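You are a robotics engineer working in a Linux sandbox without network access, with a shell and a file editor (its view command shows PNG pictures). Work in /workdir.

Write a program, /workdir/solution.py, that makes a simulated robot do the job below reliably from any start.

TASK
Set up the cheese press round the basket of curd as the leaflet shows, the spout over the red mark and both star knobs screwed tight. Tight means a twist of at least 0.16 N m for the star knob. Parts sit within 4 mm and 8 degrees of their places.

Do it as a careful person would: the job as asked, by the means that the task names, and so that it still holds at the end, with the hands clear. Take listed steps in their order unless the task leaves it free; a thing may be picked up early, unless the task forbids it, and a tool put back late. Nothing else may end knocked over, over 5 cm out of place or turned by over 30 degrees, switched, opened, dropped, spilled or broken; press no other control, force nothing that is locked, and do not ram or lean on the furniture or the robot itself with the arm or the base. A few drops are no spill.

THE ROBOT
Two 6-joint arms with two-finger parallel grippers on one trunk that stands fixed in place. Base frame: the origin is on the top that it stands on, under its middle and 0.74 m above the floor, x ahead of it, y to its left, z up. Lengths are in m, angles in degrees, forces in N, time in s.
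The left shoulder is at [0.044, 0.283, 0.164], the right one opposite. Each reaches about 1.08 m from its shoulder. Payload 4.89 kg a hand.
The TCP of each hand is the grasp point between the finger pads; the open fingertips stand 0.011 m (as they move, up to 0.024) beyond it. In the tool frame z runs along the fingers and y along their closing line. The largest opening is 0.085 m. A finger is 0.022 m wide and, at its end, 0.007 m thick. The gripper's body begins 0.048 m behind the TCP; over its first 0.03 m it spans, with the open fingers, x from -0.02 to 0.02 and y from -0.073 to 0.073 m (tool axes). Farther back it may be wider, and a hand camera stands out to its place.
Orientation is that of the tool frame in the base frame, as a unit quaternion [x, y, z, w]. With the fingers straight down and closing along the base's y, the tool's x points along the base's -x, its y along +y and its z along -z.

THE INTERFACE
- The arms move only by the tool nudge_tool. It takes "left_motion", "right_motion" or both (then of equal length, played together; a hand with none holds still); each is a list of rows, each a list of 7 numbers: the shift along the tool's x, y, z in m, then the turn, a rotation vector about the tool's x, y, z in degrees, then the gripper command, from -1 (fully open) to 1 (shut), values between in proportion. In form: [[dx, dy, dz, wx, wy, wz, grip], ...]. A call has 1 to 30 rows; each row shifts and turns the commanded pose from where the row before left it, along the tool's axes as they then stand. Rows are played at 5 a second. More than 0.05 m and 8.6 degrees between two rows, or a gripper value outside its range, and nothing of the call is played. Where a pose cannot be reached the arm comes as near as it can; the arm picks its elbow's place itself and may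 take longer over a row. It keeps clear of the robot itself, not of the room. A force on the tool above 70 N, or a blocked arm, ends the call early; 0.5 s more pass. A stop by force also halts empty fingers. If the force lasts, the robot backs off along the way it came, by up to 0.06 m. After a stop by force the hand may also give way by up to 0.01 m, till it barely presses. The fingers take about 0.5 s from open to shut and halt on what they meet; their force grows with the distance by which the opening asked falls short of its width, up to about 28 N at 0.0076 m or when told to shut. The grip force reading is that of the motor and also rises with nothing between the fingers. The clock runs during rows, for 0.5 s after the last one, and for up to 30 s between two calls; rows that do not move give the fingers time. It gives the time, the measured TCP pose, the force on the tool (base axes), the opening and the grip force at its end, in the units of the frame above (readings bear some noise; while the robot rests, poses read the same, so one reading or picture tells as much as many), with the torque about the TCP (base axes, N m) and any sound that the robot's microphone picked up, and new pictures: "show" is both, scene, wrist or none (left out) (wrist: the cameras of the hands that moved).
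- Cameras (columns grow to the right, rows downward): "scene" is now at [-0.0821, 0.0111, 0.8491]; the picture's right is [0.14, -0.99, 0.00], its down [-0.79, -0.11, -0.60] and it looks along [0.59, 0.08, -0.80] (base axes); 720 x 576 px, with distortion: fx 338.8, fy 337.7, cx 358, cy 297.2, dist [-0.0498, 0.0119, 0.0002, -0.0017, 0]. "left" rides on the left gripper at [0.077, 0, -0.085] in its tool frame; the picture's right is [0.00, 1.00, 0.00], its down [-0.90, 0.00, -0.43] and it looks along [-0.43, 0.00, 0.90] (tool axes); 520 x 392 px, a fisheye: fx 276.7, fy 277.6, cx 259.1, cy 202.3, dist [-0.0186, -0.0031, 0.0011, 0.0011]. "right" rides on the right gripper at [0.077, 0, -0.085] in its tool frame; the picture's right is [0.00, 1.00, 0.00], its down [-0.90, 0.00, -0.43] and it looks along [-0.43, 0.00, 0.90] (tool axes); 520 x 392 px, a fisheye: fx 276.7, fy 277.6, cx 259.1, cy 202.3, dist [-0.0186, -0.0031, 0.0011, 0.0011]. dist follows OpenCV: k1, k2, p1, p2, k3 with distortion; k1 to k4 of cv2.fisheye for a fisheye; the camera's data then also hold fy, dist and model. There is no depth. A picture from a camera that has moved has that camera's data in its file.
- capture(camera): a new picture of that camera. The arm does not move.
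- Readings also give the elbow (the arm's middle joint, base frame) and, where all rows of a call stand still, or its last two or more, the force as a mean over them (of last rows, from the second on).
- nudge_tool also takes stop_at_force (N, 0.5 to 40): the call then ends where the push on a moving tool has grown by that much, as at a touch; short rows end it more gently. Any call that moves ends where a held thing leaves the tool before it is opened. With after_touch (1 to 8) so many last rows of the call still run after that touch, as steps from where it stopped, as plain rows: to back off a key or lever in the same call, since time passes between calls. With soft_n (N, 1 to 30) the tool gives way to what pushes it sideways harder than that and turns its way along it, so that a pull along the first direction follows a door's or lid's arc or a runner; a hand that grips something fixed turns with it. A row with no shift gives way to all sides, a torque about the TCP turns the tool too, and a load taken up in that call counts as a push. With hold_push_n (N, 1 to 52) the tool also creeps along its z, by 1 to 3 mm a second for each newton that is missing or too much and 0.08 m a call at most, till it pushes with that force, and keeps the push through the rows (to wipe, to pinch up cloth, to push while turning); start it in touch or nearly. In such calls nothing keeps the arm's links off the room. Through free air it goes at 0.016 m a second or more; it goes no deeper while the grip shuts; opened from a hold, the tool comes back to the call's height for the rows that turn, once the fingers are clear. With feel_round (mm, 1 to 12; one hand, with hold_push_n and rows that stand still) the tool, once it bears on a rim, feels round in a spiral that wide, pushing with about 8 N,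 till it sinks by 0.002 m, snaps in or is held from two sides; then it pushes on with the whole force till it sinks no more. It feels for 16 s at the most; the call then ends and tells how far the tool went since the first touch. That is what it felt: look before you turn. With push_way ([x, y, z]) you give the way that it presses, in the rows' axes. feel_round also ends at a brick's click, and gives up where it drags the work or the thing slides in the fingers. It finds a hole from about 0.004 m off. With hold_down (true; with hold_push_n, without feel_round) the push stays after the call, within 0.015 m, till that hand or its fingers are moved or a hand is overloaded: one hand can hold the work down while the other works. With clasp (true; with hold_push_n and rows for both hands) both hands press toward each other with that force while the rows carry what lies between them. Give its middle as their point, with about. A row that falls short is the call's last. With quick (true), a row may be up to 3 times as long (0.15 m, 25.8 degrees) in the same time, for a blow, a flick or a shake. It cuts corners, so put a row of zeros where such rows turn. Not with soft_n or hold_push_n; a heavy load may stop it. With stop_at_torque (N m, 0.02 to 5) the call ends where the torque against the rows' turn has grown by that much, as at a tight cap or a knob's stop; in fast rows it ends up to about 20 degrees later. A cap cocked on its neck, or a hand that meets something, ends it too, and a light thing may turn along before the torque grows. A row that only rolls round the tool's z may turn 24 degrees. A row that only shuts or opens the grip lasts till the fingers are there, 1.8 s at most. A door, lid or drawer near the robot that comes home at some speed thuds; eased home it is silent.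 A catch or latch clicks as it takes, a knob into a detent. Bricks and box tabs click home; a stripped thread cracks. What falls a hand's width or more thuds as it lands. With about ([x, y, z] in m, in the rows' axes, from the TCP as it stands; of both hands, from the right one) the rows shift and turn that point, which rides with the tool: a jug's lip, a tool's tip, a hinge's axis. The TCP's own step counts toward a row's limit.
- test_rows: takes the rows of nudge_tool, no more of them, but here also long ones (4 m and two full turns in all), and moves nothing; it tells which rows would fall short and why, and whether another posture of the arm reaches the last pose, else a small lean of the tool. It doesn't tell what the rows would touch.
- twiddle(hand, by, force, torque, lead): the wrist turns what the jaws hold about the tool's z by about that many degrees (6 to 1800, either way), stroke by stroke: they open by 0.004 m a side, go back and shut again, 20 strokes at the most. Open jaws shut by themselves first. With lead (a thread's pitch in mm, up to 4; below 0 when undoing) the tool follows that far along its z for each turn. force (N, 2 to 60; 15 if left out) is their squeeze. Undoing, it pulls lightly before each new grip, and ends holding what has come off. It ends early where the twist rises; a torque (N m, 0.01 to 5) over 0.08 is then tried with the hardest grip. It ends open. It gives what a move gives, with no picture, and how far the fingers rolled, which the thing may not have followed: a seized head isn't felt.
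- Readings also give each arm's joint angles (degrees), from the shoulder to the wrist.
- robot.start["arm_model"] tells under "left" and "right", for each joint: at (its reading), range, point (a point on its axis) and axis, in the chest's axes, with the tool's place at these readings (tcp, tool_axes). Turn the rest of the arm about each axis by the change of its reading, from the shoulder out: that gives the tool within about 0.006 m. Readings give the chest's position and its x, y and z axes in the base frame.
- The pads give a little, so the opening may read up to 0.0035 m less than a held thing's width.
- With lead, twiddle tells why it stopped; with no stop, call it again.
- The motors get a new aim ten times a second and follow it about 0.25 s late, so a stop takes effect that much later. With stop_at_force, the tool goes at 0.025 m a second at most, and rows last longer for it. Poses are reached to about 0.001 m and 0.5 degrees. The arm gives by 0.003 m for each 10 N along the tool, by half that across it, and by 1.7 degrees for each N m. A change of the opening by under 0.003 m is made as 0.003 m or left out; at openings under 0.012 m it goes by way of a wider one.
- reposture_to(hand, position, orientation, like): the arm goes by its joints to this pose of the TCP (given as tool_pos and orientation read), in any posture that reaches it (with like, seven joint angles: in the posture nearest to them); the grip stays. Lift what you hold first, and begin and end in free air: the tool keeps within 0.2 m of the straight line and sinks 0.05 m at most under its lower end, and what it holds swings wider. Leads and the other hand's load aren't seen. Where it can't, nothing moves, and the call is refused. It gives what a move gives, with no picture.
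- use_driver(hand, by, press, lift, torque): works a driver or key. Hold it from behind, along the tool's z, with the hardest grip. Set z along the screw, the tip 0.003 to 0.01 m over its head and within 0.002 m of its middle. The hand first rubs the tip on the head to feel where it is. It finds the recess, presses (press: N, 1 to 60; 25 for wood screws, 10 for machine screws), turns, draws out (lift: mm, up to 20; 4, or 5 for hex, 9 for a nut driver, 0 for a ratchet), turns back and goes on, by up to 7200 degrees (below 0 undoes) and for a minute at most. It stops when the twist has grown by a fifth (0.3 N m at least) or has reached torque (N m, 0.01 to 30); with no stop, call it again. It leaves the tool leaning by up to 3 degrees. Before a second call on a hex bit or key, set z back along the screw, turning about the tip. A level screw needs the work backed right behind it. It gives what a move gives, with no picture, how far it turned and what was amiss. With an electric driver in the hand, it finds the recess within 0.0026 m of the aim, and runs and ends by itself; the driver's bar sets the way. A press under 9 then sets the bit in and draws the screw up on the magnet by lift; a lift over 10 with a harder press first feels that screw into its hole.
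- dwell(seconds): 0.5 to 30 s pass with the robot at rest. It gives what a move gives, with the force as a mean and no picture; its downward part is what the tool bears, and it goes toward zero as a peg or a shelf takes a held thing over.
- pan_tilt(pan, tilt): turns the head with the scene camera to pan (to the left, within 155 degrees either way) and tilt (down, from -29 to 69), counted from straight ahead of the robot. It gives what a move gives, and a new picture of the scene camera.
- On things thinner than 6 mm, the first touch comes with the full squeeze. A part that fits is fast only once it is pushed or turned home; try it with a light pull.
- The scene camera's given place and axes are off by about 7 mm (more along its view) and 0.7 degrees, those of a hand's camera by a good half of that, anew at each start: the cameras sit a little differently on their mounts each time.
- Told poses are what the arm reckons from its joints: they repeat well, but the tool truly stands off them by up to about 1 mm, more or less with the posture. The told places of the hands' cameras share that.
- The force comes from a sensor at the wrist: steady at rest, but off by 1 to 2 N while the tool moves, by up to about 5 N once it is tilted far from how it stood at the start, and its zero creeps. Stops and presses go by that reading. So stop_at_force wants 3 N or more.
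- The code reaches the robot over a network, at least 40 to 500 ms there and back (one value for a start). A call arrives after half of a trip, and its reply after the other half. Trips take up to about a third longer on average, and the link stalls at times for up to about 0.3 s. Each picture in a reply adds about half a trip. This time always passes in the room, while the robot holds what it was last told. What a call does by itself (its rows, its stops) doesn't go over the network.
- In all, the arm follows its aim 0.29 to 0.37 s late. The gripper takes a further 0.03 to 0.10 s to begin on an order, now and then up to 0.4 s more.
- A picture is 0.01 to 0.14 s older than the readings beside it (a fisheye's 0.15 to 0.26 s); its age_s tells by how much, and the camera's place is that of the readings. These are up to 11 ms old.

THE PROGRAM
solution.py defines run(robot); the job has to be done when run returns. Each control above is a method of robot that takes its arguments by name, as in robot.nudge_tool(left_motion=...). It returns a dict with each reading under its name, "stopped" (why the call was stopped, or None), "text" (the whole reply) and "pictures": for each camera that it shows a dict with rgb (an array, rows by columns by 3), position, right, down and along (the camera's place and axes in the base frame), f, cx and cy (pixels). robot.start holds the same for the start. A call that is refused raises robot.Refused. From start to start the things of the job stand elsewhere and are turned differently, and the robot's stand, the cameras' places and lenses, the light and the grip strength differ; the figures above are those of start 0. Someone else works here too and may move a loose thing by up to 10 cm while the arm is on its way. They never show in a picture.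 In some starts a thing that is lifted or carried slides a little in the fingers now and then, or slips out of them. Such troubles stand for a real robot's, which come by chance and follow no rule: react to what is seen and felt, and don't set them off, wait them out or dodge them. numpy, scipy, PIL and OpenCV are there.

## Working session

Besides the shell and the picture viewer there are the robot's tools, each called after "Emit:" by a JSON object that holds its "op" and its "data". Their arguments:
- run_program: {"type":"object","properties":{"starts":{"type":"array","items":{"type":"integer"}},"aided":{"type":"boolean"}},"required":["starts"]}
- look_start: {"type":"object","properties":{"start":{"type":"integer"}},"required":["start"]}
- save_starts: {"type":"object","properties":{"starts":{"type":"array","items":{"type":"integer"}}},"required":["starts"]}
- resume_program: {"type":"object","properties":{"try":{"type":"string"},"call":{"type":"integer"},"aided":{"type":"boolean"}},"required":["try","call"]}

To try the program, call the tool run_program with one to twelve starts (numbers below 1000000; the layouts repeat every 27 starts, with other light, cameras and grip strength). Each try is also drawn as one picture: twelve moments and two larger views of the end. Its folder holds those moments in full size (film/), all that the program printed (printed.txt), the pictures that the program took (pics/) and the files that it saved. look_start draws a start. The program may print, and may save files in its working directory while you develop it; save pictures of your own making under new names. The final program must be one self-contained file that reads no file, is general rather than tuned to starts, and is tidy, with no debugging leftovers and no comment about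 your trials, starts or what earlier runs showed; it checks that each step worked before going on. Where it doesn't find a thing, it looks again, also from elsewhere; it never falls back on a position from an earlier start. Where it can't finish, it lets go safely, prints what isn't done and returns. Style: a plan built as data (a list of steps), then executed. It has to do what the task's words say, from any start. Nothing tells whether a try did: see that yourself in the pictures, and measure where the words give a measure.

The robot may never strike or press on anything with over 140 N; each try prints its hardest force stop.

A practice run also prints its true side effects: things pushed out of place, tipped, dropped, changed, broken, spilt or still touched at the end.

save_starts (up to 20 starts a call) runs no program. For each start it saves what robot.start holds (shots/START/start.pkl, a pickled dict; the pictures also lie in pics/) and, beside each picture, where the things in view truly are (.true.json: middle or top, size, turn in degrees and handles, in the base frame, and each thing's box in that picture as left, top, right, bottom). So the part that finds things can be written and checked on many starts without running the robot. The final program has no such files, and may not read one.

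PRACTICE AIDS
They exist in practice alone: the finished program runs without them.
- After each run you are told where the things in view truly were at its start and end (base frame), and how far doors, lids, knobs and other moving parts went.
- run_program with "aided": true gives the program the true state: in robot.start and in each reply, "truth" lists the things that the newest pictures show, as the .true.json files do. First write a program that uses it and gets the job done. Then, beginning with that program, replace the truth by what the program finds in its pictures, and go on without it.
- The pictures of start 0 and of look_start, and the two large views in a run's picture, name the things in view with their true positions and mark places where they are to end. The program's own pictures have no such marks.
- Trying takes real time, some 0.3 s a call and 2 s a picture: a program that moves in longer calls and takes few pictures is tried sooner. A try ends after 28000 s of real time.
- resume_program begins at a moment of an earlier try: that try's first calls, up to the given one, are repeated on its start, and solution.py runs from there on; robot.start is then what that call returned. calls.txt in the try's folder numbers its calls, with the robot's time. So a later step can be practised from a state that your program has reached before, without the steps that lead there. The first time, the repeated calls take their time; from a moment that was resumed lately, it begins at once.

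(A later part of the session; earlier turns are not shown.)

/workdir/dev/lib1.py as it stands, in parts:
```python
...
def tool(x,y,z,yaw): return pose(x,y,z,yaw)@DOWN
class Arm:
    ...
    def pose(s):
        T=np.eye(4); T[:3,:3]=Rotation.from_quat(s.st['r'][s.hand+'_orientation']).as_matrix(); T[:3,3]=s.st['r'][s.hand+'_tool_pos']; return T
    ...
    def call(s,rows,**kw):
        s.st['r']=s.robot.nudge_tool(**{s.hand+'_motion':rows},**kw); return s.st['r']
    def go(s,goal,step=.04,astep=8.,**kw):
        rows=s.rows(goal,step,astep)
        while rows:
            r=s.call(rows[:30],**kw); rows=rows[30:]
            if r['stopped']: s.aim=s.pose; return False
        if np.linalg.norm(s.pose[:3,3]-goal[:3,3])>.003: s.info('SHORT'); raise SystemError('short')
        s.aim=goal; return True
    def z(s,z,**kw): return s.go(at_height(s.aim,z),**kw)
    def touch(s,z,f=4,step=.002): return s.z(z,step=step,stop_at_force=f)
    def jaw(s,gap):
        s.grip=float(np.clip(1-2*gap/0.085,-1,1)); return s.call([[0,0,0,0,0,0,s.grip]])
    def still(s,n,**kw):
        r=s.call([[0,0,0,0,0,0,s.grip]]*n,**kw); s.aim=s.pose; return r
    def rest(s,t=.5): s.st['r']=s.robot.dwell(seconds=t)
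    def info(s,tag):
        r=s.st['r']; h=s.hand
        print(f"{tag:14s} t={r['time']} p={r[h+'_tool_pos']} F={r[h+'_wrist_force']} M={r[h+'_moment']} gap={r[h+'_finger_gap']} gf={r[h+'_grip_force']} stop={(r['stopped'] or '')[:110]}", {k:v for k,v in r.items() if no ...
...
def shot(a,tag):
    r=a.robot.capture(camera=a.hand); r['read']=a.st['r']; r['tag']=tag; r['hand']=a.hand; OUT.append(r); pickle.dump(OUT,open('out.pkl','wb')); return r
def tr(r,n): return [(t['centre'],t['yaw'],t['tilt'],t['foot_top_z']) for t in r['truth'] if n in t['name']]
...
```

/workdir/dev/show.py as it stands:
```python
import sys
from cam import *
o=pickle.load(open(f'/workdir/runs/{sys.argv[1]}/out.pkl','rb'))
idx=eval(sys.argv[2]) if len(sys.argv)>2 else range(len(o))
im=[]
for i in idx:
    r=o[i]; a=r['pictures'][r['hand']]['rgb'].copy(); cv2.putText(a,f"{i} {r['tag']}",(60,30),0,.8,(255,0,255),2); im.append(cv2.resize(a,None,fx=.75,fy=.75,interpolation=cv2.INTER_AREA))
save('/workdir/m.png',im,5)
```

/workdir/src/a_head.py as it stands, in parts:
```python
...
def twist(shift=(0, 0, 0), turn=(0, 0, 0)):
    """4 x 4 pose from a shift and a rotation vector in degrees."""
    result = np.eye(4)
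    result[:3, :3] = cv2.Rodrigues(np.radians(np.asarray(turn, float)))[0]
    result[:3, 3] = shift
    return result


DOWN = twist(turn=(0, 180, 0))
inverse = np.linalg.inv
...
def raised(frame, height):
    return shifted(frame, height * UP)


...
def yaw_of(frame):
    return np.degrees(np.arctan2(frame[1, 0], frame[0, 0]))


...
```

Emit:
{"op": "resume_program", "data": {"try": "010_start19", "call": 94, "aided": true}}

```text
start 19: the program ran to its end; ended at 333 s after 137 calls; force stops 0; side effects: none; picture: runs/013_start19/film.png
truly, at the start (base frame, m): cheese press base middle [0.482, 0.092, 0.096], turned 103.0 degrees; whey pan middle [0.62, -0.242, 0.027], turned -176.0 degrees; curd basket middle [0.472, -0.268, 0.061], turned 94.0 degrees; pressing disc middle [0.627, 0.353, 0.039], turned 95.0 degrees; pressing block middle [0.528, 0.345, 0.041], turned 95.0 degrees; cross bar middle [0.532, 0.475, 0.034], turned -175.0 degrees; thrust collar middle [0.513, -0.144, 0.025], turned 94.0 degrees; thrust collar middle [0.443, -0.149, 0.025], turned 94.0 degrees; star knob middle [0.446, 0.308, 0.028], turned 95.0 degrees; star knob middle [0.44, 0.377, 0.028], turned 95.0 degrees; cheese press left board middle [0.548, -0.217, 0.014], turned 94.0 degrees; cheese press right board middle [0.538, 0.401, 0.012], turned 95.0 degrees; cheese press leaflet middle [0.227, 0.067, 0.133], turned 91.0 degrees
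truly, at the end (base frame, m): cheese press base middle [0.482, 0.092, 0.096], turned 103.0 degrees; whey pan middle [0.496, 0.096, 0.038], turned 104.0 degrees; curd basket middle [0.481, 0.093, 0.076], turned 12.0 degrees; pressing disc middle [0.482, 0.092, 0.104], turned 95.0 degrees; pressing block middle [0.482, 0.092, 0.118], turned 96.0 degrees; cross bar middle [0.482, 0.092, 0.153], turned -77.0 degrees; thrust collar middle [0.46, 0.185, 0.172], turned 95.0 degrees; thrust collar middle [0.504, 0.0, 0.172], turned 95.0 degrees; star knob middle [0.445, 0.309, 0.028], turned 95.0 degrees; star knob middle [0.44, 0.377, 0.028], turned 95.0 degrees; cheese press right board middle [0.538, 0.401, 0.012], turned 95.0 degrees; cheese press leaflet middle [0.252, 0.079, 0.133], turned 85.0 degrees; cheese press left board middle [0.548, -0.217, 0.014], turned 94.0 degrees
5.0, 0, [0.19, 0.209])]
(0, 0) IN [-0.4, 0.0, 210.8] [-0.1, 0.2, 0.7] [-0.02, -0.03, 0.0] [([0.46, 0.185, 0.194], 95.0, 0, [0.184, 0.203])]
collar set     t=239.6 p=[0.4608, 0.1846, 0.1901] F=[-0.1, -0.2, 0.5] M=[0.02, -0.02, 0.01] gap=0.026 gf=22.2 stop= {}
[([0.461, 0.185, 0.173], 95.0, 0, [0.164, 0.182]), ([0.443, -0.149, 0.025], 94.0, 0, [0.016, 0.034])]
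[([0.46, 0.185, 0.172], 95.0, 0, [0.163, 0.181]), ([0.443, -0.149, 0.025], 94.0, 0, [0.016, 0.034])]
[([0.46, 0.185, 0.172], 95.0, 0, [0.163, 0.181]), ([0.443, -0.149, 0.025], 94.0, 0, [0.016, 0.034])]
down           t=254.1 p=[0.4433, -0.1489, 0.0419] F=[-0.1, 0.0, 1.1] M=[0.01, -0.02, 0.01] gap=0.0448 gf=0.1 stop= {}
grip           t=255.8 p=[0.4433, -0.1489, 0.0419] F=[0.0, 0.0, 1.2] M=[-0.01, -0.01, 0.01] gap=0.026 gf=23.1 stop= {}
[([0.46, 0.185, 0.172], 95.0, 0, [0.163, 0.181]), ([0.443, -0.149, 0.083], 94.0, 0, [0.073, 0.092])]
(0, 0) IN [0.2, 0.1, 211.0] [0.0, 0.1, 0.8] [-0.03, 0.0, 0.01] [([0.504, 0.0, 0.194], 94.0, 0, [0.185, 0.203])]
collar set     t=268.9 p=[0.5042, 0.0003, 0.1894] F=[0.1, 0.1, 0.8] M=[-0.03, 0.01, 0.0] gap=0.026 gf=22.5 stop= {}
[([0.46, 0.185, 0.172], 95.0, 0, [0.163, 0.181]), ([0.504, 0.0, 0.173], 94.0, 0, [0.163, 0.182])]
[([0.46, 0.185, 0.172], 95.0, 0, [0.163, 0.181]), ([0.504, 0.0, 0.172], 95.0, 0, [0.163, 0.181])]
[([0.446, 0.308, 0.028], 95.0, 0, [0.016, 0.04]), ([0.44, 0.377, 0.028], 95.0, 0, [0.016, 0.04])]
knob grip 5    t=291.2 p=[0.4451, 0.3086, 0.046] F=[-0.6, -0.3, 0.0] M=[0.04, -0.05, -0.01] gap=0.04 gf=22.9 stop= {}
[([0.446, 0.308, 0.028], 95.0, 0, [0.016, 0.04]), ([0.44, 0.377, 0.028], 95.0, 0, [0.016, 0.04])]
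knob grip 20   t=301.0 p=[0.4447, 0.3082, 0.0472] F=[0.0, -0.4, 0.1] M=[0.06, 0.02, 0.01] gap=0.0384 gf=22.7 stop= {}
[([0.446, 0.308, 0.028], 95.0, 0, [0.016, 0.04]), ([0.44, 0.377, 0.028], 95.0, 0, [0.016, 0.04])]
knob grip 35   t=310.8 p=[0.4453, 0.3081, 0.0475] F=[-0.4, -0.1, 0.2] M=[0.02, -0.05, 0.0] gap=0.0344 gf=22.5 stop= {}
[([0.446, 0.308, 0.028], 95.0, 0, [0.016, 0.04]), ([0.44, 0.377, 0.028], 95.0, 0, [0.016, 0.04])]
knob grip 50   t=320.7 p=[0.4449, 0.3078, 0.048] F=[0.1, -0.2, 0.5] M=[0.02, 0.0, 0.0] gap=0.0384 gf=23.1 stop= {}
[([0.445, 0.308, 0.028], 95.0, 0, [0.016, 0.04]), ([0.44, 0.377, 0.028], 95.0, 0, [0.016, 0.04])]
knob grip 65   t=330.6 p=[0.4448, 0.3084, 0.0483] F=[0.2, -0.2, 0.4] M=[0.03, 0.02, 0.01] gap=0.04 gf=23.3 stop= {}
[([0.445, 0.308, 0.028], 95.0, 0, [0.016, 0.04]), ([0.44, 0.377, 0.028], 95.0, 0, [0.016, 0.04])]
```

```bash
cd /workdir; R=$(ls runs | tail -1); echo $R; cut -c1-260 runs/$R/printed.txt; tail -3 runs/$R/calls.txt; cd dev; python show.py $R "range(len(o)-15,len(o))"
```

```text
013_start19
bar set        t=155.8 p=[0.482, 0.0925, 0.1679] F=[0.2, -0.2, 0.9] M=[0.0, 0.05, -0.01] gap=0.04 gf=22.7 stop=stopped in row 29 (left hand): the force on the tool changed by as much as was asked; the commanded pose now l {}
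[([0.482, 0.092, 0.153], -77.0, 0, [0.143, 0.163])]
[([0.513, -0.144, 0.025], 94.0, 0, [0.016, 0.034]), ([0.443, -0.149, 0.025], 94.0, 0, [0.016, 0.034])]
down           t=173.7 p=[0.5132, -0.1438, 0.0424] F=[0.0, 0.4, 0.9] M=[-0.05, -0.01, 0.01] gap=0.0448 gf=0.0 stop= {}
grip           t=175.4 p=[0.5132, -0.1438, 0.0425] F=[-0.7, 0.4, 3.2] M=[-0.09, -0.02, 0.0] gap=0.026 gf=23.1 stop= {}
[([0.513, -0.144, 0.082], 94.0, 0, [0.073, 0.091]), ([0.443, -0.149, 0.025], 94.0, 0, [0.016, 0.034])]
(0, 0) rest [0.6, -0.2, 215.4] [0.1, 0.1, 0.3] [-0.03, 0.04, 0.02] [([0.46, 0.186, 0.198], 94.0, 0, [0.189, 0.207])]
(1, 0) IN [0.6, 0.1, 211.2] [-0.1, 0.2, 0.7] [-0.03, -0.01, 0.03] [([0.46, 0.186, 0.194], 95.0, 1, [0.185, 0.203])]
(2, 0) rest [1.4, -0.1, 216.3] [0.2, -0.1, 1.3] [-0.06, -0.01, 0.02] [([0.46, 0.186, 0.199], 95.0, 1, [0.19, 0.208])]
(-1, 0) IN [-0.7, 0.4, 210.9] [0.1, -0.2, 0.8] [0.01, 0.02, 0.01] [([0.46, 0.184, 0.193], 95.0, 0, [0.184, 0.202])]
(-2, 0) rest [-0.9, 0.2, 215.6] [0.1, 1.4, 0.0] [0.04, -0.01, 0.0] [([0.46, 0.184, 0.198], 95.0, 0, [0.189, 0.207])]
(0, 1) rest [-0.7, 0.8, 215.8] [0.1, 0.0, 0.1] [0.01, 0.0, 0.0] [([0.46, 0.184, 0.198], 94.0, 1, [0.189, 0.208])]
(0, 2) rest [0.5, 2.0, 216.6] [0.6, 0.3, 0.6] [0.0, -0.04, 0.0] [([0.458, 0.185, 0.199], 95.0, 0, [0.19, 0.208])]
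(0, -1) rest [-0.6, -0.7, 215.6] [-0.3, 0.1, 0.0] [-0.02, -0.03, -0.01] [([0.461, 0.184, 0.198], 95.0, 1, [0.189, 0.207])]
(0, -2) rest [0.2, -2.0, 217.0] [0.1, -0.1, 1.0] [0.0, 0.04, 0.01] [([0.462, 0.186, 0.2], 95.0, 0, [0.19, 0.209])]
(0, 0) IN [-0.4, 0.0, 210.8] [-0.1, 0.2, 0.7] [-0.02, -0.03, 0.0] [([0.46, 0.185, 0.194], 95.0, 0, [0.184, 0.203])]
collar set     t=239.6 p=[0.4608, 0.1846, 0.1901] F=[-0.1, -0.2, 0.5] M=[0.02, -0.02, 0.01] gap=0.026 gf=22.2 stop= {}
[([0.461, 0.185, 0.173], 95.0, 0, [0.164, 0.182]), ([0.443, -0.149, 0.025], 94.0, 0, [0.016, 0.034])]
[([0.46, 0.185, 0.172], 95.0, 0, [0.163, 0.181]), ([0.443, -0.149, 0.025], 94.0, 0, [0.016, 0.034])]
[([0.46, 0.185, 0.172], 95.0, 0, [0.163, 0.181]), ([0.443, -0.149, 0.025], 94.0, 0, [0.016, 0.034])]
down           t=254.1 p=[0.4433, -0.1489, 0.0419] F=[-0.1, 0.0, 1.1] M=[0.01, -0.02, 0.01] gap=0.0448 gf=0.1 stop= {}
grip           t=255.8 p=[0.4433, -0.1489, 0.0419] F=[0.0, 0.0, 1.2] M=[-0.01, -0.01, 0.01] gap=0.026 gf=23.1 stop= {}
[([0.46, 0.185, 0.172], 95.0, 0, [0.163, 0.181]), ([0.443, -0.149, 0.083], 94.0, 0, [0.073, 0.092])]
(0, 0) IN [0.2, 0.1, 211.0] [0.0, 0.1, 0.8] [-0.03, 0.0, 0.01] [([0.504, 0.0, 0.194], 94.0, 0, [0.185, 0.203])]
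collar set     t=268.9 p=[0.5042, 0.0003, 0.1894] F=[0.1, 0.1, 0.8] M=[-0.03, 0.01, 0.0] gap=0.026 gf=22.5 stop= {}
[([0.46, 0.185, 0.172], 95.0, 0, [0.163, 0.181]), ([0.504, 0.0, 0.173], 94.0, 0, [0.163, 0.182])]
[([0.46, 0.185, 0.172], 95.0, 0, [0.163, 0.181]), ([0.504, 0.0, 0.172], 95.0, 0, [0.163, 0.181])]
[([0.446, 0.308, 0.028], 95.0, 0, [0.016, 0.04]), ([0.44, 0.377, 0.028], 95.0, 0, [0.016, 0.04])]
knob grip 5    t=291.2 p=[0.4451, 0.3086, 0.046] F=[-0.6, -0.3, 0.0] M=[0.04, -0.05, -0.01] gap=0.04 gf=22.9 stop= {}
[([0.446, 0.308, 0.028], 95.0, 0, [0.016, 0.04]), ([0.44, 0.377, 0.028], 95.0, 0, [0.016, 0.04])]
knob grip 20   t=301.0 p=[0.4447, 0.3082, 0.0472] F=[0.0, -0.4, 0.1] M=[0.06, 0.02, 0.01] gap=0.0384 gf=22.7 stop= {}
[([0.446, 0.308, 0.028], 95.0, 0, [0.016, 0.04]), ([0.44, 0.377, 0.028], 95.0, 0, [0.016, 0.04])]
knob grip 35   t=310.8 p=[0.4453, 0.3081, 0.0475] F=[-0.4, -0.1, 0.2] M=[0.02, -0.05, 0.0] gap=0.0344 gf=22.5 stop= {}
[([0.446, 0.308, 0.028], 95.0, 0, [0.016, 0.04]), ([0.44, 0.377, 0.028], 95.0, 0, [0.016, 0.04])]
knob grip 50   t=320.7 p=[0.4449, 0.3078, 0.048] F=[0.1, -0.2, 0.5] M=[0.02, 0.0, 0.0] gap=0.0384 gf=23.1 stop= {}
[([0.445, 0.308, 0.028], 95.0, 0, [0.016, 0.04]), ([0.44, 0.377, 0.028], 95.0, 0, [0.016, 0.04])]
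knob grip 65   t=330.6 p=[0.4448, 0.3084, 0.0483] F=[0.2, -0.2, 0.4] M=[0.03, 0.02, 0.01] gap=0.04 gf=23.3 stop= {}
[([0.445, 0.308, 0.028], 95.0, 0, [0.016, 0.04]), ([0.44, 0.377, 0.028], 95.0, 0, [0.016, 0.04])]
229 330.7 s capture
230 331.9 s nudge_tool
231 332.9 s nudge_tool
```

View /workdir/m.png

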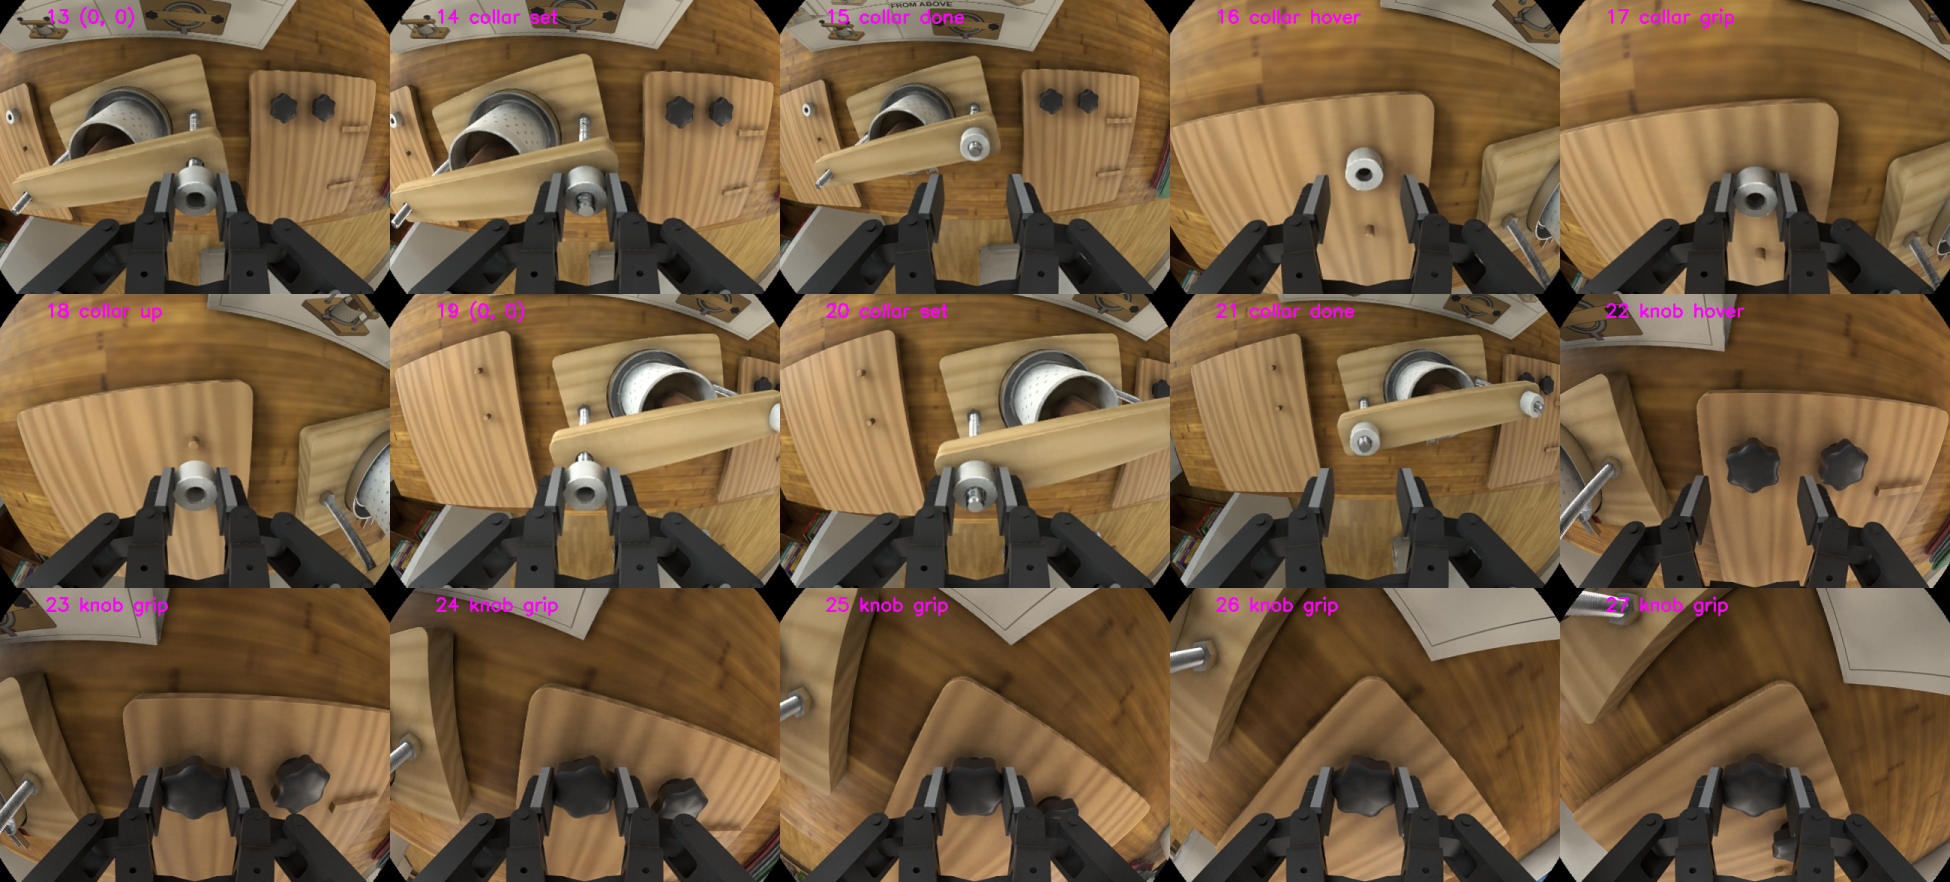

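```bash
cd /workdir; cat > dev/e9.py <<'EOF'
def run(robot):
    st={'r':robot.start}
    a=L=Arm(robot,'left',st); R=Arm(robot,'right',st)
    P=pose(*B,0,BY)
    def near(r,n): return [t for t in tr(r,n) if t[0][2]>.1]
    def trial(a,n,sg,dx,dy,z0,z1):
        a.z(z0+.003); a.go(P@tool(sg*.095+dx/1000,dy/1000,z0+.02,-BY)); a.z(z0); ok=a.touch(z1,f=4,step=.001)
        p=inverse(P@pose(sg*.095))@a.pose
        r=st['r']; print((dx,dy),'IN' if ok else 'rest',(p[:3,3]*1000).round(1).tolist(),r[a.hand+'_wrist_force'],r[a.hand+'_moment'],near(shot(a,str((dx,dy))),n))
        return ok
    c=(.4450,.3085)
    a.go(tool(*c,.075,35)); a.touch(.046); a.jaw(0); a.info('knob grip'); a.z(.1,step=.02); print(tr(shot(a,'up'),'knob')); a.z(.27)
    T=lambda dx,dy:trial(a,'knob',1,dx,dy,.227,.205)
    for d in (3,2,1,0,-1,-2,-3): T(d,0)
    for d in (3,2,1,-1,-2,-3): T(0,d)
    T(0,0)
EOF
cat src/a_head.py dev/lib1.py dev/e9.py > solution.py
```

```text
(no output)
```

Emit:
{"op": "resume_program", "data": {"try": "013_start19", "call": 231, "aided": true}}

```text
start 19: the program ran to its end; ended at 420 s after 76 calls; force stops 0; side effects: press knob0 is still touched; picture: runs/014_start19/film.png
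truly, at the start (base frame, m): cheese press base middle [0.482, 0.092, 0.096], turned 103.0 degrees; whey pan middle [0.62, -0.242, 0.027], turned -176.0 degrees; curd basket middle [0.472, -0.268, 0.061], turned 94.0 degrees; pressing disc middle [0.627, 0.353, 0.039], turned 95.0 degrees; pressing block middle [0.528, 0.345, 0.041], turned 95.0 degrees; cross bar middle [0.532, 0.475, 0.034], turned -175.0 degrees; thrust collar middle [0.513, -0.144, 0.025], turned 94.0 degrees; thrust collar middle [0.443, -0.149, 0.025], turned 94.0 degrees; star knob middle [0.446, 0.308, 0.028], turned 95.0 degrees; star knob middle [0.44, 0.377, 0.028], turned 95.0 degrees; cheese press left board middle [0.548, -0.217, 0.014], turned 94.0 degrees; cheese press right board middle [0.538, 0.401, 0.012], turned 95.0 degrees; cheese press leaflet middle [0.227, 0.067, 0.133], turned 91.0 degrees
truly, at the end (base frame, m): cheese press base middle [0.481, 0.096, 0.096], turned 103.0 degrees; whey pan middle [0.495, 0.1, 0.038], turned 103.0 degrees; curd basket middle [0.48, 0.097, 0.076], turned 12.0 degrees; pressing disc middle [0.481, 0.096, 0.104], turned 95.0 degrees; pressing block middle [0.481, 0.097, 0.118], turned 96.0 degrees; cross bar middle [0.48, 0.097, 0.153], turned -77.0 degrees; thrust collar middle [0.459, 0.188, 0.172], turned 95.0 degrees; thrust collar middle [0.501, 0.004, 0.172], turned 94.0 degrees; star knob middle [0.46, 0.185, 0.203], turned 60.0 degrees; star knob middle [0.44, 0.377, 0.028], turned 95.0 degrees; cheese press leaflet middle [0.252, 0.079, 0.133], turned 85.0 degrees; cheese press right board middle [0.538, 0.401, 0.012], turned 95.0 degrees; cheese press left board middle [0.548, -0.217, 0.014], turned 94.0 degrees
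knob grip      t=339.9 p=[0.4451, 0.3082, 0.046] F=[0.0, 0.0, 0.6] M=[0.02, -0.01, 0.01] gap=0.0344 gf=22.5 stop= {}
[([0.445, 0.308, 0.082], 95.0, 0, [0.07, 0.094]), ([0.44, 0.377, 0.028], 95.0, 0, [0.016, 0.04])]
(3, 0) rest [2.8, -0.7, 221.2] [0.1, -0.4, 0.6] [0.05, 0.03, 0.01] [([0.461, 0.187, 0.203], 60.0, 0, [0.191, 0.215])]
(2, 0) rest [1.3, 0.3, 221.3] [0.0, -5.1, -3.0] [0.05, -0.04, 0.01] [([0.46, 0.185, 0.203], 60.0, 0, [0.191, 0.215])]
(1, 0) rest [1.9, -0.7, 221.2] [-1.6, 1.4, 0.5] [0.04, -0.02, 0.0] [([0.46, 0.187, 0.203], 60.0, 0, [0.191, 0.215])]
(0, 0) rest [0.0, 0.0, 221.4] [0.1, -0.4, 0.3] [0.05, 0.01, 0.01] [([0.46, 0.184, 0.203], 60.0, 1, [0.191, 0.215])]
(-1, 0) rest [-1.3, -0.1, 221.6] [-0.2, -0.7, 0.6] [0.1, -0.02, 0.0] [([0.461, 0.183, 0.203], 60.0, 0, [0.191, 0.215])]
(-2, 0) rest [-2.5, 0.1, 221.6] [0.1, -0.5, 0.3] [0.05, 0.01, 0.01] [([0.46, 0.182, 0.203], 60.0, 1, [0.191, 0.215])]
(-3, 0) rest [-2.6, -0.3, 221.5] [-0.4, -0.3, 0.3] [0.04, -0.07, 0.01] [([0.461, 0.182, 0.203], 60.0, 0, [0.191, 0.215])]
(0, 3) rest [0.1, 2.9, 221.5] [-0.5, -0.6, 0.3] [0.08, -0.06, 0.0] [([0.457, 0.184, 0.203], 60.0, 0, [0.191, 0.215])]
(0, 2) rest [-0.3, 2.2, 221.8] [-0.2, -1.0, 0.5] [0.12, -0.02, 0.0] [([0.458, 0.184, 0.203], 60.0, 1, [0.191, 0.215])]
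(0, 1) rest [-0.3, 0.9, 221.5] [-0.4, -0.2, 0.4] [0.02, -0.04, -0.01] [([0.459, 0.184, 0.203], 60.0, 0, [0.191, 0.215])]
(0, -1) rest [0.2, -1.0, 221.4] [0.0, -0.3, 0.5] [0.03, 0.01, 0.0] [([0.461, 0.185, 0.203], 60.0, 0, [0.191, 0.215])]
(0, -2) rest [0.2, -1.9, 221.4] [-0.2, -0.5, 0.4] [0.06, -0.03, 0.0] [([0.462, 0.185, 0.203], 60.0, 1, [0.191, 0.215])]
(0, -3) rest [0.1, -3.2, 221.4] [-0.1, 0.0, 0.5] [0.01, -0.02, 0.0] [([0.463, 0.185, 0.203], 60.0, 0, [0.191, 0.215])]
(0, 0) rest [0.5, -0.3, 221.6] [-0.5, -0.2, 0.8] [0.02, -0.09, 0.0] [([0.46, 0.185, 0.203], 60.0, 1, [0.191, 0.215])]
```

```bash
cd /workdir; R=$(ls runs | tail -1); echo $R; cut -c1-260 runs/$R/printed.txt; tail -3 runs/$R/calls.txt
```

```text
014_start19
knob grip      t=339.9 p=[0.4451, 0.3082, 0.046] F=[0.0, 0.0, 0.6] M=[0.02, -0.01, 0.01] gap=0.0344 gf=22.5 stop= {}
[([0.445, 0.308, 0.082], 95.0, 0, [0.07, 0.094]), ([0.44, 0.377, 0.028], 95.0, 0, [0.016, 0.04])]
(3, 0) rest [2.8, -0.7, 221.2] [0.1, -0.4, 0.6] [0.05, 0.03, 0.01] [([0.461, 0.187, 0.203], 60.0, 0, [0.191, 0.215])]
(2, 0) rest [1.3, 0.3, 221.3] [0.0, -5.1, -3.0] [0.05, -0.04, 0.01] [([0.46, 0.185, 0.203], 60.0, 0, [0.191, 0.215])]
(1, 0) rest [1.9, -0.7, 221.2] [-1.6, 1.4, 0.5] [0.04, -0.02, 0.0] [([0.46, 0.187, 0.203], 60.0, 0, [0.191, 0.215])]
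(0, 0) rest [0.0, 0.0, 221.4] [0.1, -0.4, 0.3] [0.05, 0.01, 0.01] [([0.46, 0.184, 0.203], 60.0, 1, [0.191, 0.215])]
(-1, 0) rest [-1.3, -0.1, 221.6] [-0.2, -0.7, 0.6] [0.1, -0.02, 0.0] [([0.461, 0.183, 0.203], 60.0, 0, [0.191, 0.215])]
(-2, 0) rest [-2.5, 0.1, 221.6] [0.1, -0.5, 0.3] [0.05, 0.01, 0.01] [([0.46, 0.182, 0.203], 60.0, 1, [0.191, 0.215])]
(-3, 0) rest [-2.6, -0.3, 221.5] [-0.4, -0.3, 0.3] [0.04, -0.07, 0.01] [([0.461, 0.182, 0.203], 60.0, 0, [0.191, 0.215])]
(0, 3) rest [0.1, 2.9, 221.5] [-0.5, -0.6, 0.3] [0.08, -0.06, 0.0] [([0.457, 0.184, 0.203], 60.0, 0, [0.191, 0.215])]
(0, 2) rest [-0.3, 2.2, 221.8] [-0.2, -1.0, 0.5] [0.12, -0.02, 0.0] [([0.458, 0.184, 0.203], 60.0, 1, [0.191, 0.215])]
(0, 1) rest [-0.3, 0.9, 221.5] [-0.4, -0.2, 0.4] [0.02, -0.04, -0.01] [([0.459, 0.184, 0.203], 60.0, 0, [0.191, 0.215])]
(0, -1) rest [0.2, -1.0, 221.4] [0.0, -0.3, 0.5] [0.03, 0.01, 0.0] [([0.461, 0.185, 0.203], 60.0, 0, [0.191, 0.215])]
(0, -2) rest [0.2, -1.9, 221.4] [-0.2, -0.5, 0.4] [0.06, -0.03, 0.0] [([0.462, 0.185, 0.203], 60.0, 1, [0.191, 0.215])]
(0, -3) rest [0.1, -3.2, 221.4] [-0.1, 0.0, 0.5] [0.01, -0.02, 0.0] [([0.463, 0.185, 0.203], 60.0, 0, [0.191, 0.215])]
(0, 0) rest [0.5, -0.3, 221.6] [-0.5, -0.2, 0.8] [0.02, -0.09, 0.0] [([0.46, 0.185, 0.203], 60.0, 1, [0.191, 0.215])]
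305 417.6 s nudge_tool
306 420.1 s nudge_tool
307 420.2 s capture
```

```bash
cd /workdir/dev; python - <<'EOF'
import pickle
o=pickle.load(open('../runs/014_start19/out.pkl','rb'))
for r in o[:6]:
    print(r['tag'],[(t['name'],t['centre'],t['yaw'],t['tilt']) for t in r['truth'] if 'base' in t['name'] or 'collar' in t['name']])
print(o[2]['read']['text'])
EOF
grep -n "" ../runs/014_start19/calls.txt | sed -n 232,256p; python show.py 014_start19 "range(5)"
```

```text
up [('cheese press base', [0.482, 0.092, 0.096], 103.0, 0), ('thrust collar', [0.46, 0.185, 0.172], 95.0, 0), ('thrust collar', [0.504, 0.0, 0.172], 95.0, 0)]
(3, 0) [('cheese press base', [0.482, 0.092, 0.096], 103.0, 0), ('thrust collar', [0.46, 0.185, 0.172], 95.0, 0), ('thrust collar', [0.504, 0.0, 0.172], 95.0, 0)]
(2, 0) [('cheese press base', [0.481, 0.093, 0.096], 103.0, 0), ('thrust collar', [0.46, 0.186, 0.172], 95.0, 0), ('thrust collar', [0.502, 0.001, 0.172], 95.0, 0)]
(1, 0) [('cheese press base', [0.481, 0.094, 0.096], 103.0, 0), ('thrust collar', [0.46, 0.187, 0.172], 95.0, 0), ('thrust collar', [0.503, 0.002, 0.172], 95.0, 0)]
(0, 0) [('cheese press base', [0.481, 0.096, 0.096], 103.0, 0), ('thrust collar', [0.459, 0.188, 0.172], 95.0, 0), ('thrust collar', [0.501, 0.004, 0.172], 94.0, 0)]
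(-1, 0) [('cheese press base', [0.481, 0.096, 0.096], 103.0, 0), ('thrust collar', [0.459, 0.188, 0.172], 95.0, 0), ('thrust collar', [0.501, 0.004, 0.172], 94.0, 0)]
time: 354.4
left_tool_pos: [0.4598, 0.186, 0.2213]
left_orientation: [-0.001, 1.0, -0.003, -0.002]
left_wrist_force: [0.0, -5.1, -3.0]
left_moment: [0.05, -0.04, 0.01]
left_finger_gap: 0.0344
left_grip_force: 23.2
left_joint angles: [13.4, -3.8, 0.0, 112.3, 108.4, 89.6, 13.5]
left_elbow: [0.0312, 0.4199, 0.5879]
right_tool_pos: [0.4484, -0.4006, 0.3496]
right_orientation: [-0.002, 1.0, 0.0, -0.001]
right_wrist_force: [0.1, 0.4, 0.3]
right_moment: [-0.07, 0.02, -0.01]
right_finger_gap: 0.04
right_grip_force: 0.1
right_joint angles: [-17.3, -17.2, 0.0, 104.0, 86.7, 90.0, -17.4]
right_elbow: [-0.058, -0.3758, 0.57]
left joints allow a turn about the tool's z of: [180.0, -160.0]
chest position: [-0.0001, -0.0, 0.164]
chest axes: [[1.0, 0.0, -0.0001], [0.0, 1.0, 0.0], [0.0001, 0.0, 1.0]]
head pan, tilt: [6.8, 52.4]
stopped in row 7 (left hand): the force on the tool changed by as much as was asked; the commanded pose now lies on the row's line, as far along as the tool got
232:232 334.4 s nudge_tool
233:233 338.2 s nudge_tool
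234:234 339.9 s nudge_tool
235:235 341.3 s nudge_tool
236:236 341.4 s capture
237:237 343.2 s nudge_tool
238:238 344.1 s nudge_tool
239:239 345.9 s nudge_tool
240:240 346.8 s nudge_tool
241:241 349.5 s nudge_tool
242:242 349.6 s capture
243:243 350.6 s nudge_tool
244:244 351.6 s nudge_tool
245:245 352.5 s nudge_tool
246:246 354.4 s nudge_tool
247:247 354.5 s capture
248:248 355.5 s nudge_tool
249:249 356.5 s nudge_tool
250:250 357.4 s nudge_tool
251:251 359.8 s nudge_tool
252:252 359.9 s capture
253:253 360.9 s nudge_tool
254:254 361.9 s nudge_tool
255:255 362.8 s nudge_tool
256:256 365.3 s nudge_tool
```

View /workdir/m.png

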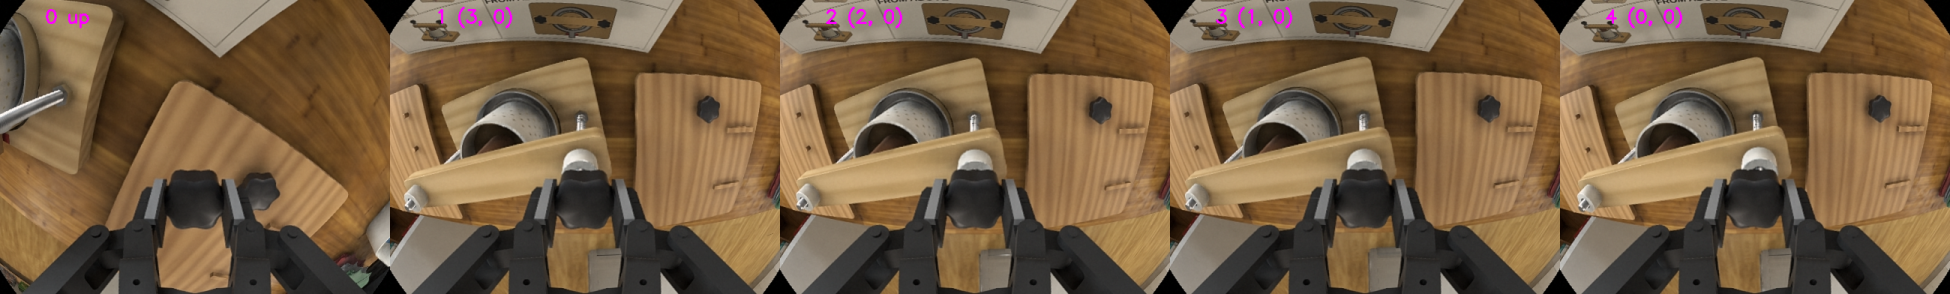

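```bash
cd /workdir; cat > dev/e10.py <<'EOF'
def run(robot):
    st={'r':robot.start}
    a=L=Arm(robot,'left',st); R=Arm(robot,'right',st)
    P=pose(*B,0,BY)
    def show(tag):
        r=shot(a,tag); print('    ',[(t['name'][-5:],t['centre'],t['yaw'],t['tilt']) for t in r['truth'] if t['centre'][2]>.09 and 'leaf' not in t['name'] and np.hypot(*(t['centre'][:2]-B))<.12])
    def tw(by,**k):
        st['r']=robot.twiddle(hand=a.hand,by=by,**k); a.aim=a.pose; a.info('tw %d'%by); a.grip=1-2*st['r'][a.hand+'_finger_gap']/.085; print('   ',[l for l in st['r']['text'].split('\n') if not l.startswith(('left_','right_','chest','head','time'))], yaw_of(a.pose@DOWN)); show('tw')
    a.go(P@tool(.095,0,.245,-BY)); a.z(.227); a.touch(.21,f=3,step=.001); a.info('on'); show('on')
    tw(360,lead=1.5); tw(360,lead=1.5); tw(720,lead=1.5)
    a.jaw(.055); a.z(.27); show('off')
    c=(.4400,.3770)
    a.go(tool(*c,.27,35)); a.z(.08); a.rest(2); print(tr(shot(a,'knob'),'knob')); a.touch(.046); a.jaw(0); a.info('knob grip'); a.z(.1,step=.02); a.z(.28)
    a.go(P@tool(-.095,0,.28,-BY)); a.z(.227); a.touch(.21,f=3,step=.001); a.info('on'); show('on')
    tw(1440,lead=1.5); tw(720,lead=1.5)
EOF
cat src/a_head.py dev/lib1.py dev/e10.py > solution.py
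```

```text
(no output)
```

Emit:
{"op": "resume_program", "data": {"try": "014_start19", "call": 237, "aided": true}}

```text
start 19: the program ran to its end; ended at 509 s after 29 calls; force stops 0; side effects: none; picture: runs/015_start19/film.png
truly, at the start (base frame, m): cheese press base middle [0.482, 0.092, 0.096], turned 103.0 degrees; whey pan middle [0.62, -0.242, 0.027], turned -176.0 degrees; curd basket middle [0.472, -0.268, 0.061], turned 94.0 degrees; pressing disc middle [0.627, 0.353, 0.039], turned 95.0 degrees; pressing block middle [0.528, 0.345, 0.041], turned 95.0 degrees; cross bar middle [0.532, 0.475, 0.034], turned -175.0 degrees; thrust collar middle [0.513, -0.144, 0.025], turned 94.0 degrees; thrust collar middle [0.443, -0.149, 0.025], turned 94.0 degrees; star knob middle [0.446, 0.308, 0.028], turned 95.0 degrees; star knob middle [0.44, 0.377, 0.028], turned 95.0 degrees; cheese press left board middle [0.548, -0.217, 0.014], turned 94.0 degrees; cheese press right board middle [0.538, 0.401, 0.012], turned 95.0 degrees; cheese press leaflet middle [0.227, 0.067, 0.133], turned 91.0 degrees
truly, at the end (base frame, m): cheese press base middle [0.483, 0.091, 0.096], turned 103.0 degrees; whey pan middle [0.498, 0.096, 0.038], turned 104.0 degrees; curd basket middle [0.483, 0.093, 0.076], turned 13.0 degrees; pressing disc middle [0.483, 0.093, 0.104], turned 97.0 degrees; pressing block middle [0.483, 0.093, 0.118], turned 97.0 degrees; cross bar middle [0.483, 0.091, 0.153], turned -76.0 degrees; thrust collar middle [0.462, 0.183, 0.172], turned 101.0 degrees; thrust collar middle [0.506, -0.002, 0.172], turned 107.0 degrees; star knob middle [0.462, 0.183, 0.197], turned 60.0 degrees; star knob middle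 [0.383, 0.055, 0.016], turned -23.0 degrees; cheese press leaflet middle [0.252, 0.079, 0.133], turned 85.0 degrees; cheese press left board middle [0.548, -0.217, 0.014], turned 94.0 degrees
, [0.482, 0.092, 0.153], -76.0, 0), ('ollar', [0.46, 0.185, 0.172], 96.0, 0), ('ollar', [0.504, 0.001, 0.172], 95.0, 0), (' knob', [0.46, 0.185, 0.197], 60.0, 0)]
     [(' base', [0.482, 0.093, 0.096], 104.0, 0), (' disc', [0.482, 0.092, 0.104], 95.0, 0), ('block', [0.482, 0.093, 0.118], 96.0, 0), ('s bar', [0.482, 0.092, 0.153], -76.0, 0), ('ollar', [0.46, 0.185, 0.172], 96.0, 0), ('ollar', [0.504, 0.001, 0.172], 95.0, 0), (' knob', [0.46, 0.185, 0.197], 60.0, 0)]
[([0.46, 0.185, 0.197], 60.0, 0, [0.185, 0.209]), ([0.44, 0.377, 0.028], 95.0, 0, [0.016, 0.04])]
knob grip      t=475.7 p=[0.4412, 0.3779, 0.0469] F=[-0.2, -0.3, 0.4] M=[0.06, -0.03, 0.0] gap=0.0344 gf=22.8 stop= {}
on             t=484.6 p=[0.5043, -0.0017, 0.2217] F=[0.7, -4.5, -2.5] M=[-0.07, -0.06, 0.0] gap=0.0344 gf=22.8 stop=stopped in row 5 (left hand): the force on the tool changed by as much as was asked; the commanded pose now li {}
     [(' base', [0.482, 0.091, 0.096], 103.0, 0), (' disc', [0.481, 0.091, 0.104], 94.0, 0), ('block', [0.481, 0.092, 0.118], 95.0, 0), ('s bar', [0.481, 0.091, 0.153], -77.0, 0), ('ollar', [0.46, 0.184, 0.172], 94.0, 0), ('ollar', [0.502, -0.002, 0.172], 98.0, 0), (' knob', [0.46, 0.183, 0.197], 60.0, 0), (' knob', [0.503, -0.002, 0.203], 60.0, 0)]
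tw 1440        t=506.0 p=[0.5018, -0.0023, 0.2206] F=[0.1, 0.0, 0.1] M=[0.0, 0.03, -0.02] gap=0.0 gf=18.1 stop=the grip shut on nothing {'heard': 'thud', 'fingers rolled': 180.0, 'strokes': 2}
    ['heard: thud', 'fingers rolled: 180.0', 'strokes: 2', 'stopped: the grip shut on nothing'] -0.2291825832945165
     [(' base', [0.483, 0.091, 0.096], 103.0, 0), (' disc', [0.483, 0.093, 0.104], 97.0, 0), ('block', [0.483, 0.093, 0.118], 97.0, 0), ('s bar', [0.483, 0.091, 0.153], -76.0, 0), ('ollar', [0.462, 0.183, 0.172], 101.0, 0), ('ollar', [0.506, -0.002, 0.172], 107.0, 0), (' knob', [0.462, 0.183, 0.197], 60.0, 0)]
tw 720         t=508.4 p=[0.5018, -0.0023, 0.2206] F=[-0.1, -0.1, 0.2] M=[0.02, 0.0, -0.02] gap=0.0 gf=18.1 stop=the jaws are shut, and hold nothing {'fingers rolled': 0.0, 'strokes': 0}
    ['fingers rolled: 0.0', 'strokes: 0', 'stopped: the jaws are shut, and hold nothing'] -0.2291825832945165
     [(' base', [0.483, 0.091, 0.096], 103.0, 0), (' disc', [0.483, 0.093, 0.104], 97.0, 0), ('block', [0.483, 0.093, 0.118], 97.0, 0), ('s bar', [0.483, 0.091, 0.153], -76.0, 0), ('ollar', [0.462, 0.183, 0.172], 101.0, 0), ('ollar', [0.506, -0.002, 0.172], 107.0, 0), (' knob', [0.462, 0.183, 0.197], 60.0, 0)]
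```

```bash
cd /workdir; R=$(ls runs | tail -1); echo $R; cut -c1-460 runs/$R/printed.txt; tail -3 runs/$R/calls.txt
```

```text
015_start19
on             t=347.9 p=[0.4607, 0.1852, 0.2207] F=[-0.8, 1.6, -0.8] M=[0.07, -0.04, -0.02] gap=0.0344 gf=22.7 stop=stopped in row 7 (left hand): the force on the tool changed by as much as was asked; the commanded pose now li {}
     [(' base', [0.482, 0.093, 0.096], 103.0, 0), (' disc', [0.482, 0.092, 0.104], 95.0, 0), ('block', [0.483, 0.092, 0.118], 96.0, 0), ('s bar', [0.482, 0.092, 0.153], -77.0, 0), ('ollar', [0.461, 0.185, 0.172], 95.0, 0), ('ollar', [0.504, 0.0, 0.172], 95.0, 0), (' knob', [0.46, 0.185, 0.203], 60.0, 0)]
tw 360         t=377.1 p=[0.4604, 0.1852, 0.219] F=[-0.3, -0.9, -0.2] M=[0.13, -0.04, -0.02] gap=0.0512 gf=0.0 stop= {'fingers rolled': 360.0, 'strokes': 4}
    ['fingers rolled: 360.0', 'strokes: 4'] -0.11458968739705859
     [(' base', [0.482, 0.093, 0.096], 103.0, 0), (' disc', [0.482, 0.092, 0.104], 95.0, 0), ('block', [0.482, 0.093, 0.118], 96.0, 0), ('s bar', [0.482, 0.092, 0.153], -77.0, 0), ('ollar', [0.46, 0.185, 0.172], 95.0, 0), ('ollar', [0.504, 0.0, 0.172], 95.0, 0), (' knob', [0.46, 0.185, 0.201], 60.0, 0)]
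tw 360         t=407.3 p=[0.46, 0.1854, 0.2177] F=[-0.1, 0.0, 0.0] M=[0.0, -0.01, -0.03] gap=0.0512 gf=0.1 stop= {'fingers rolled': 360.0, 'strokes': 4}
    ['fingers rolled: 360.0', 'strokes: 4'] 0.22918074986257378
     [(' base', [0.482, 0.093, 0.096], 104.0, 0), (' disc', [0.482, 0.092, 0.104], 95.0, 0), ('block', [0.482, 0.093, 0.118], 96.0, 0), ('s bar', [0.482, 0.092, 0.153], -77.0, 0), ('ollar', [0.46, 0.185, 0.172], 96.0, 0), ('ollar', [0.504, 0.001, 0.172], 95.0, 0), (' knob', [0.46, 0.185, 0.2], 60.0, 0)]
tw 720         t=460.4 p=[0.459, 0.1854, 0.2156] F=[0.3, -0.2, 0.0] M=[0.03, 0.04, -0.02] gap=0.0512 gf=0.0 stop= {'fingers rolled': 720.0, 'strokes': 6}
    ['fingers rolled: 720.0', 'strokes: 6'] 0.4585943393646948
     [(' base', [0.482, 0.093, 0.096], 104.0, 0), (' disc', [0.482, 0.092, 0.104], 95.0, 0), ('block', [0.482, 0.093, 0.118], 96.0, 0), ('s bar', [0.482, 0.092, 0.153], -76.0, 0), ('ollar', [0.46, 0.185, 0.172], 96.0, 0), ('ollar', [0.504, 0.001, 0.172], 95.0, 0), (' knob', [0.46, 0.185, 0.197], 60.0, 0)]
     [(' base', [0.482, 0.093, 0.096], 104.0, 0), (' disc', [0.482, 0.092, 0.104], 95.0, 0), ('block', [0.482, 0.093, 0.118], 96.0, 0), ('s bar', [0.482, 0.092, 0.153], -76.0, 0), ('ollar', [0.46, 0.185, 0.172], 96.0, 0), ('ollar', [0.504, 0.001, 0.172], 95.0, 0), (' knob', [0.46, 0.185, 0.197], 60.0, 0)]
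[([0.46, 0.185, 0.197], 60.0, 0, [0.185, 0.209]), ([0.44, 0.377, 0.028], 95.0, 0, [0.016, 0.04])]
knob grip      t=475.7 p=[0.4412, 0.3779, 0.0469] F=[-0.2, -0.3, 0.4] M=[0.06, -0.03, 0.0] gap=0.0344 gf=22.8 stop= {}
on             t=484.6 p=[0.5043, -0.0017, 0.2217] F=[0.7, -4.5, -2.5] M=[-0.07, -0.06, 0.0] gap=0.0344 gf=22.8 stop=stopped in row 5 (left hand): the force on the tool changed by as much as was asked; the commanded pose now li {}
     [(' base', [0.482, 0.091, 0.096], 103.0, 0), (' disc', [0.481, 0.091, 0.104], 94.0, 0), ('block', [0.481, 0.092, 0.118], 95.0, 0), ('s bar', [0.481, 0.091, 0.153], -77.0, 0), ('ollar', [0.46, 0.184, 0.172], 94.0, 0), ('ollar', [0.502, -0.002, 0.172], 98.0, 0), (' knob', [0.46, 0.183, 0.197], 60.0, 0), (' knob', [0.503, -0.002, 0.203], 60.0, 0)]
tw 1440        t=506.0 p=[0.5018, -0.0023, 0.2206] F=[0.1, 0.0, 0.1] M=[0.0, 0.03, -0.02] gap=0.0 gf=18.1 stop=the grip shut on nothing {'heard': 'thud', 'fingers rolled': 180.0, 'strokes': 2}
    ['heard: thud', 'fingers rolled: 180.0', 'strokes: 2', 'stopped: the grip shut on nothing'] -0.2291825832945165
     [(' base', [0.483, 0.091, 0.096], 103.0, 0), (' disc', [0.483, 0.093, 0.104], 97.0, 0), ('block', [0.483, 0.093, 0.118], 97.0, 0), ('s bar', [0.483, 0.091, 0.153], -76.0, 0), ('ollar', [0.462, 0.183, 0.172], 101.0, 0), ('ollar', [0.506, -0.002, 0.172], 107.0, 0), (' knob', [0.462, 0.183, 0.197], 60.0, 0)]
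tw 720         t=508.4 p=[0.5018, -0.0023, 0.2206] F=[-0.1, -0.1, 0.2] M=[0.02, 0.0, -0.02] gap=0.0 gf=18.1 stop=the jaws are shut, and hold nothing {'fingers rolled': 0.0, 'strokes': 0}
    ['fingers rolled: 0.0', 'strokes: 0', 'stopped: the jaws are shut, and hold nothing'] -0.2291825832945165
     [(' base', [0.483, 0.091, 0.096], 103.0, 0), (' disc', [0.483, 0.093, 0.104], 97.0, 0), ('block', [0.483, 0.093, 0.118], 97.0, 0), ('s bar', [0.483, 0.091, 0.153], -76.0, 0), ('ollar', [0.462, 0.183, 0.172], 101.0, 0), ('ollar', [0.506, -0.002, 0.172], 107.0, 0), (' knob', [0.462, 0.183, 0.197], 60.0, 0)]
264 506.1 s capture
265 508.4 s twiddle
266 508.6 s capture
```

```bash
cd /workdir; tail -14 runs/015_start19/calls.txt; cat >> dev/lib1.py <<'EOF'
def show(a,tag):
    r=shot(a,tag); print('    ',[(t['name'][-5:],t['centre'],t['yaw'],t['tilt']) for t in r['truth'] if t['centre'][2]>.09 and 'leaf' not in t['name'] and np.hypot(*(t['centre'][:2]-B))<.12])
def tw(a,by,**k):
    st=a.st; st['r']=a.robot.twiddle(hand=a.hand,by=by,**k); a.aim=a.pose; a.info('tw %d'%by); a.grip=1-2*st['r'][a.hand+'_finger_gap']/.085; print('   ',[l for l in st['r']['text'].split('\n') if not l.startswith(('left','right','chest','head','time'))], yaw_of(a.pose@DOWN)); show(a,'tw')
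def exact(a,goal):
    a.go(raised(goal,.02)); a.aim=a.pose; a.go(goal)
EOF
cat > dev/e11.py <<'EOF'
def run(robot):
    st={'r':robot.start}
    a=L=Arm(robot,'left',st); R=Arm(robot,'right',st)
    P=pose(*B,0,BY)
    exact(a,P@tool(-.095-.0015,0,.229,-BY+130)); a.info('hover'); a.touch(.21,f=3,step=.001); a.info('on'); show(a,'on')
    a.still(5,hold_push_n=4,soft_n=1); a.info('soft'); show(a,'soft')
    for k in range(3):
        a.call([[0,0,0,0,0,15,1]]*6,hold_push_n=4); a.aim=a.pose; a.info('turn'); show(a,'turn')
    a.touch(a.aim[2,3]+.004,f=3,step=.0005); a.info('pull'); show(a,'pull')
    a.go(raised(a.aim,-.0005)); a.go(a.aim@twist(turn=(0,0,-0.01)))
    tw(a,1800,lead=1.5,torque=.25); tw(a,720,lead=1.5,torque=.25)
EOF
cat src/a_head.py dev/lib1.py dev/e11.py > solution.py
```

```text
253 469.6 s dwell
254 469.7 s capture
255 474.0 s nudge_tool
256 475.7 s nudge_tool
257 477.1 s nudge_tool
258 478.8 s nudge_tool
259 481.7 s nudge_tool
260 482.9 s nudge_tool
261 484.6 s nudge_tool
262 484.7 s capture
263 506.0 s twiddle
264 506.1 s capture
265 508.4 s twiddle
266 508.6 s capture
```

```bash
cd /workdir; sed -i 's/-BY+130/-BY+120/' dev/e11.py; cat src/a_head.py dev/lib1.py dev/e11.py > solution.py
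```

```text
(no output)
```

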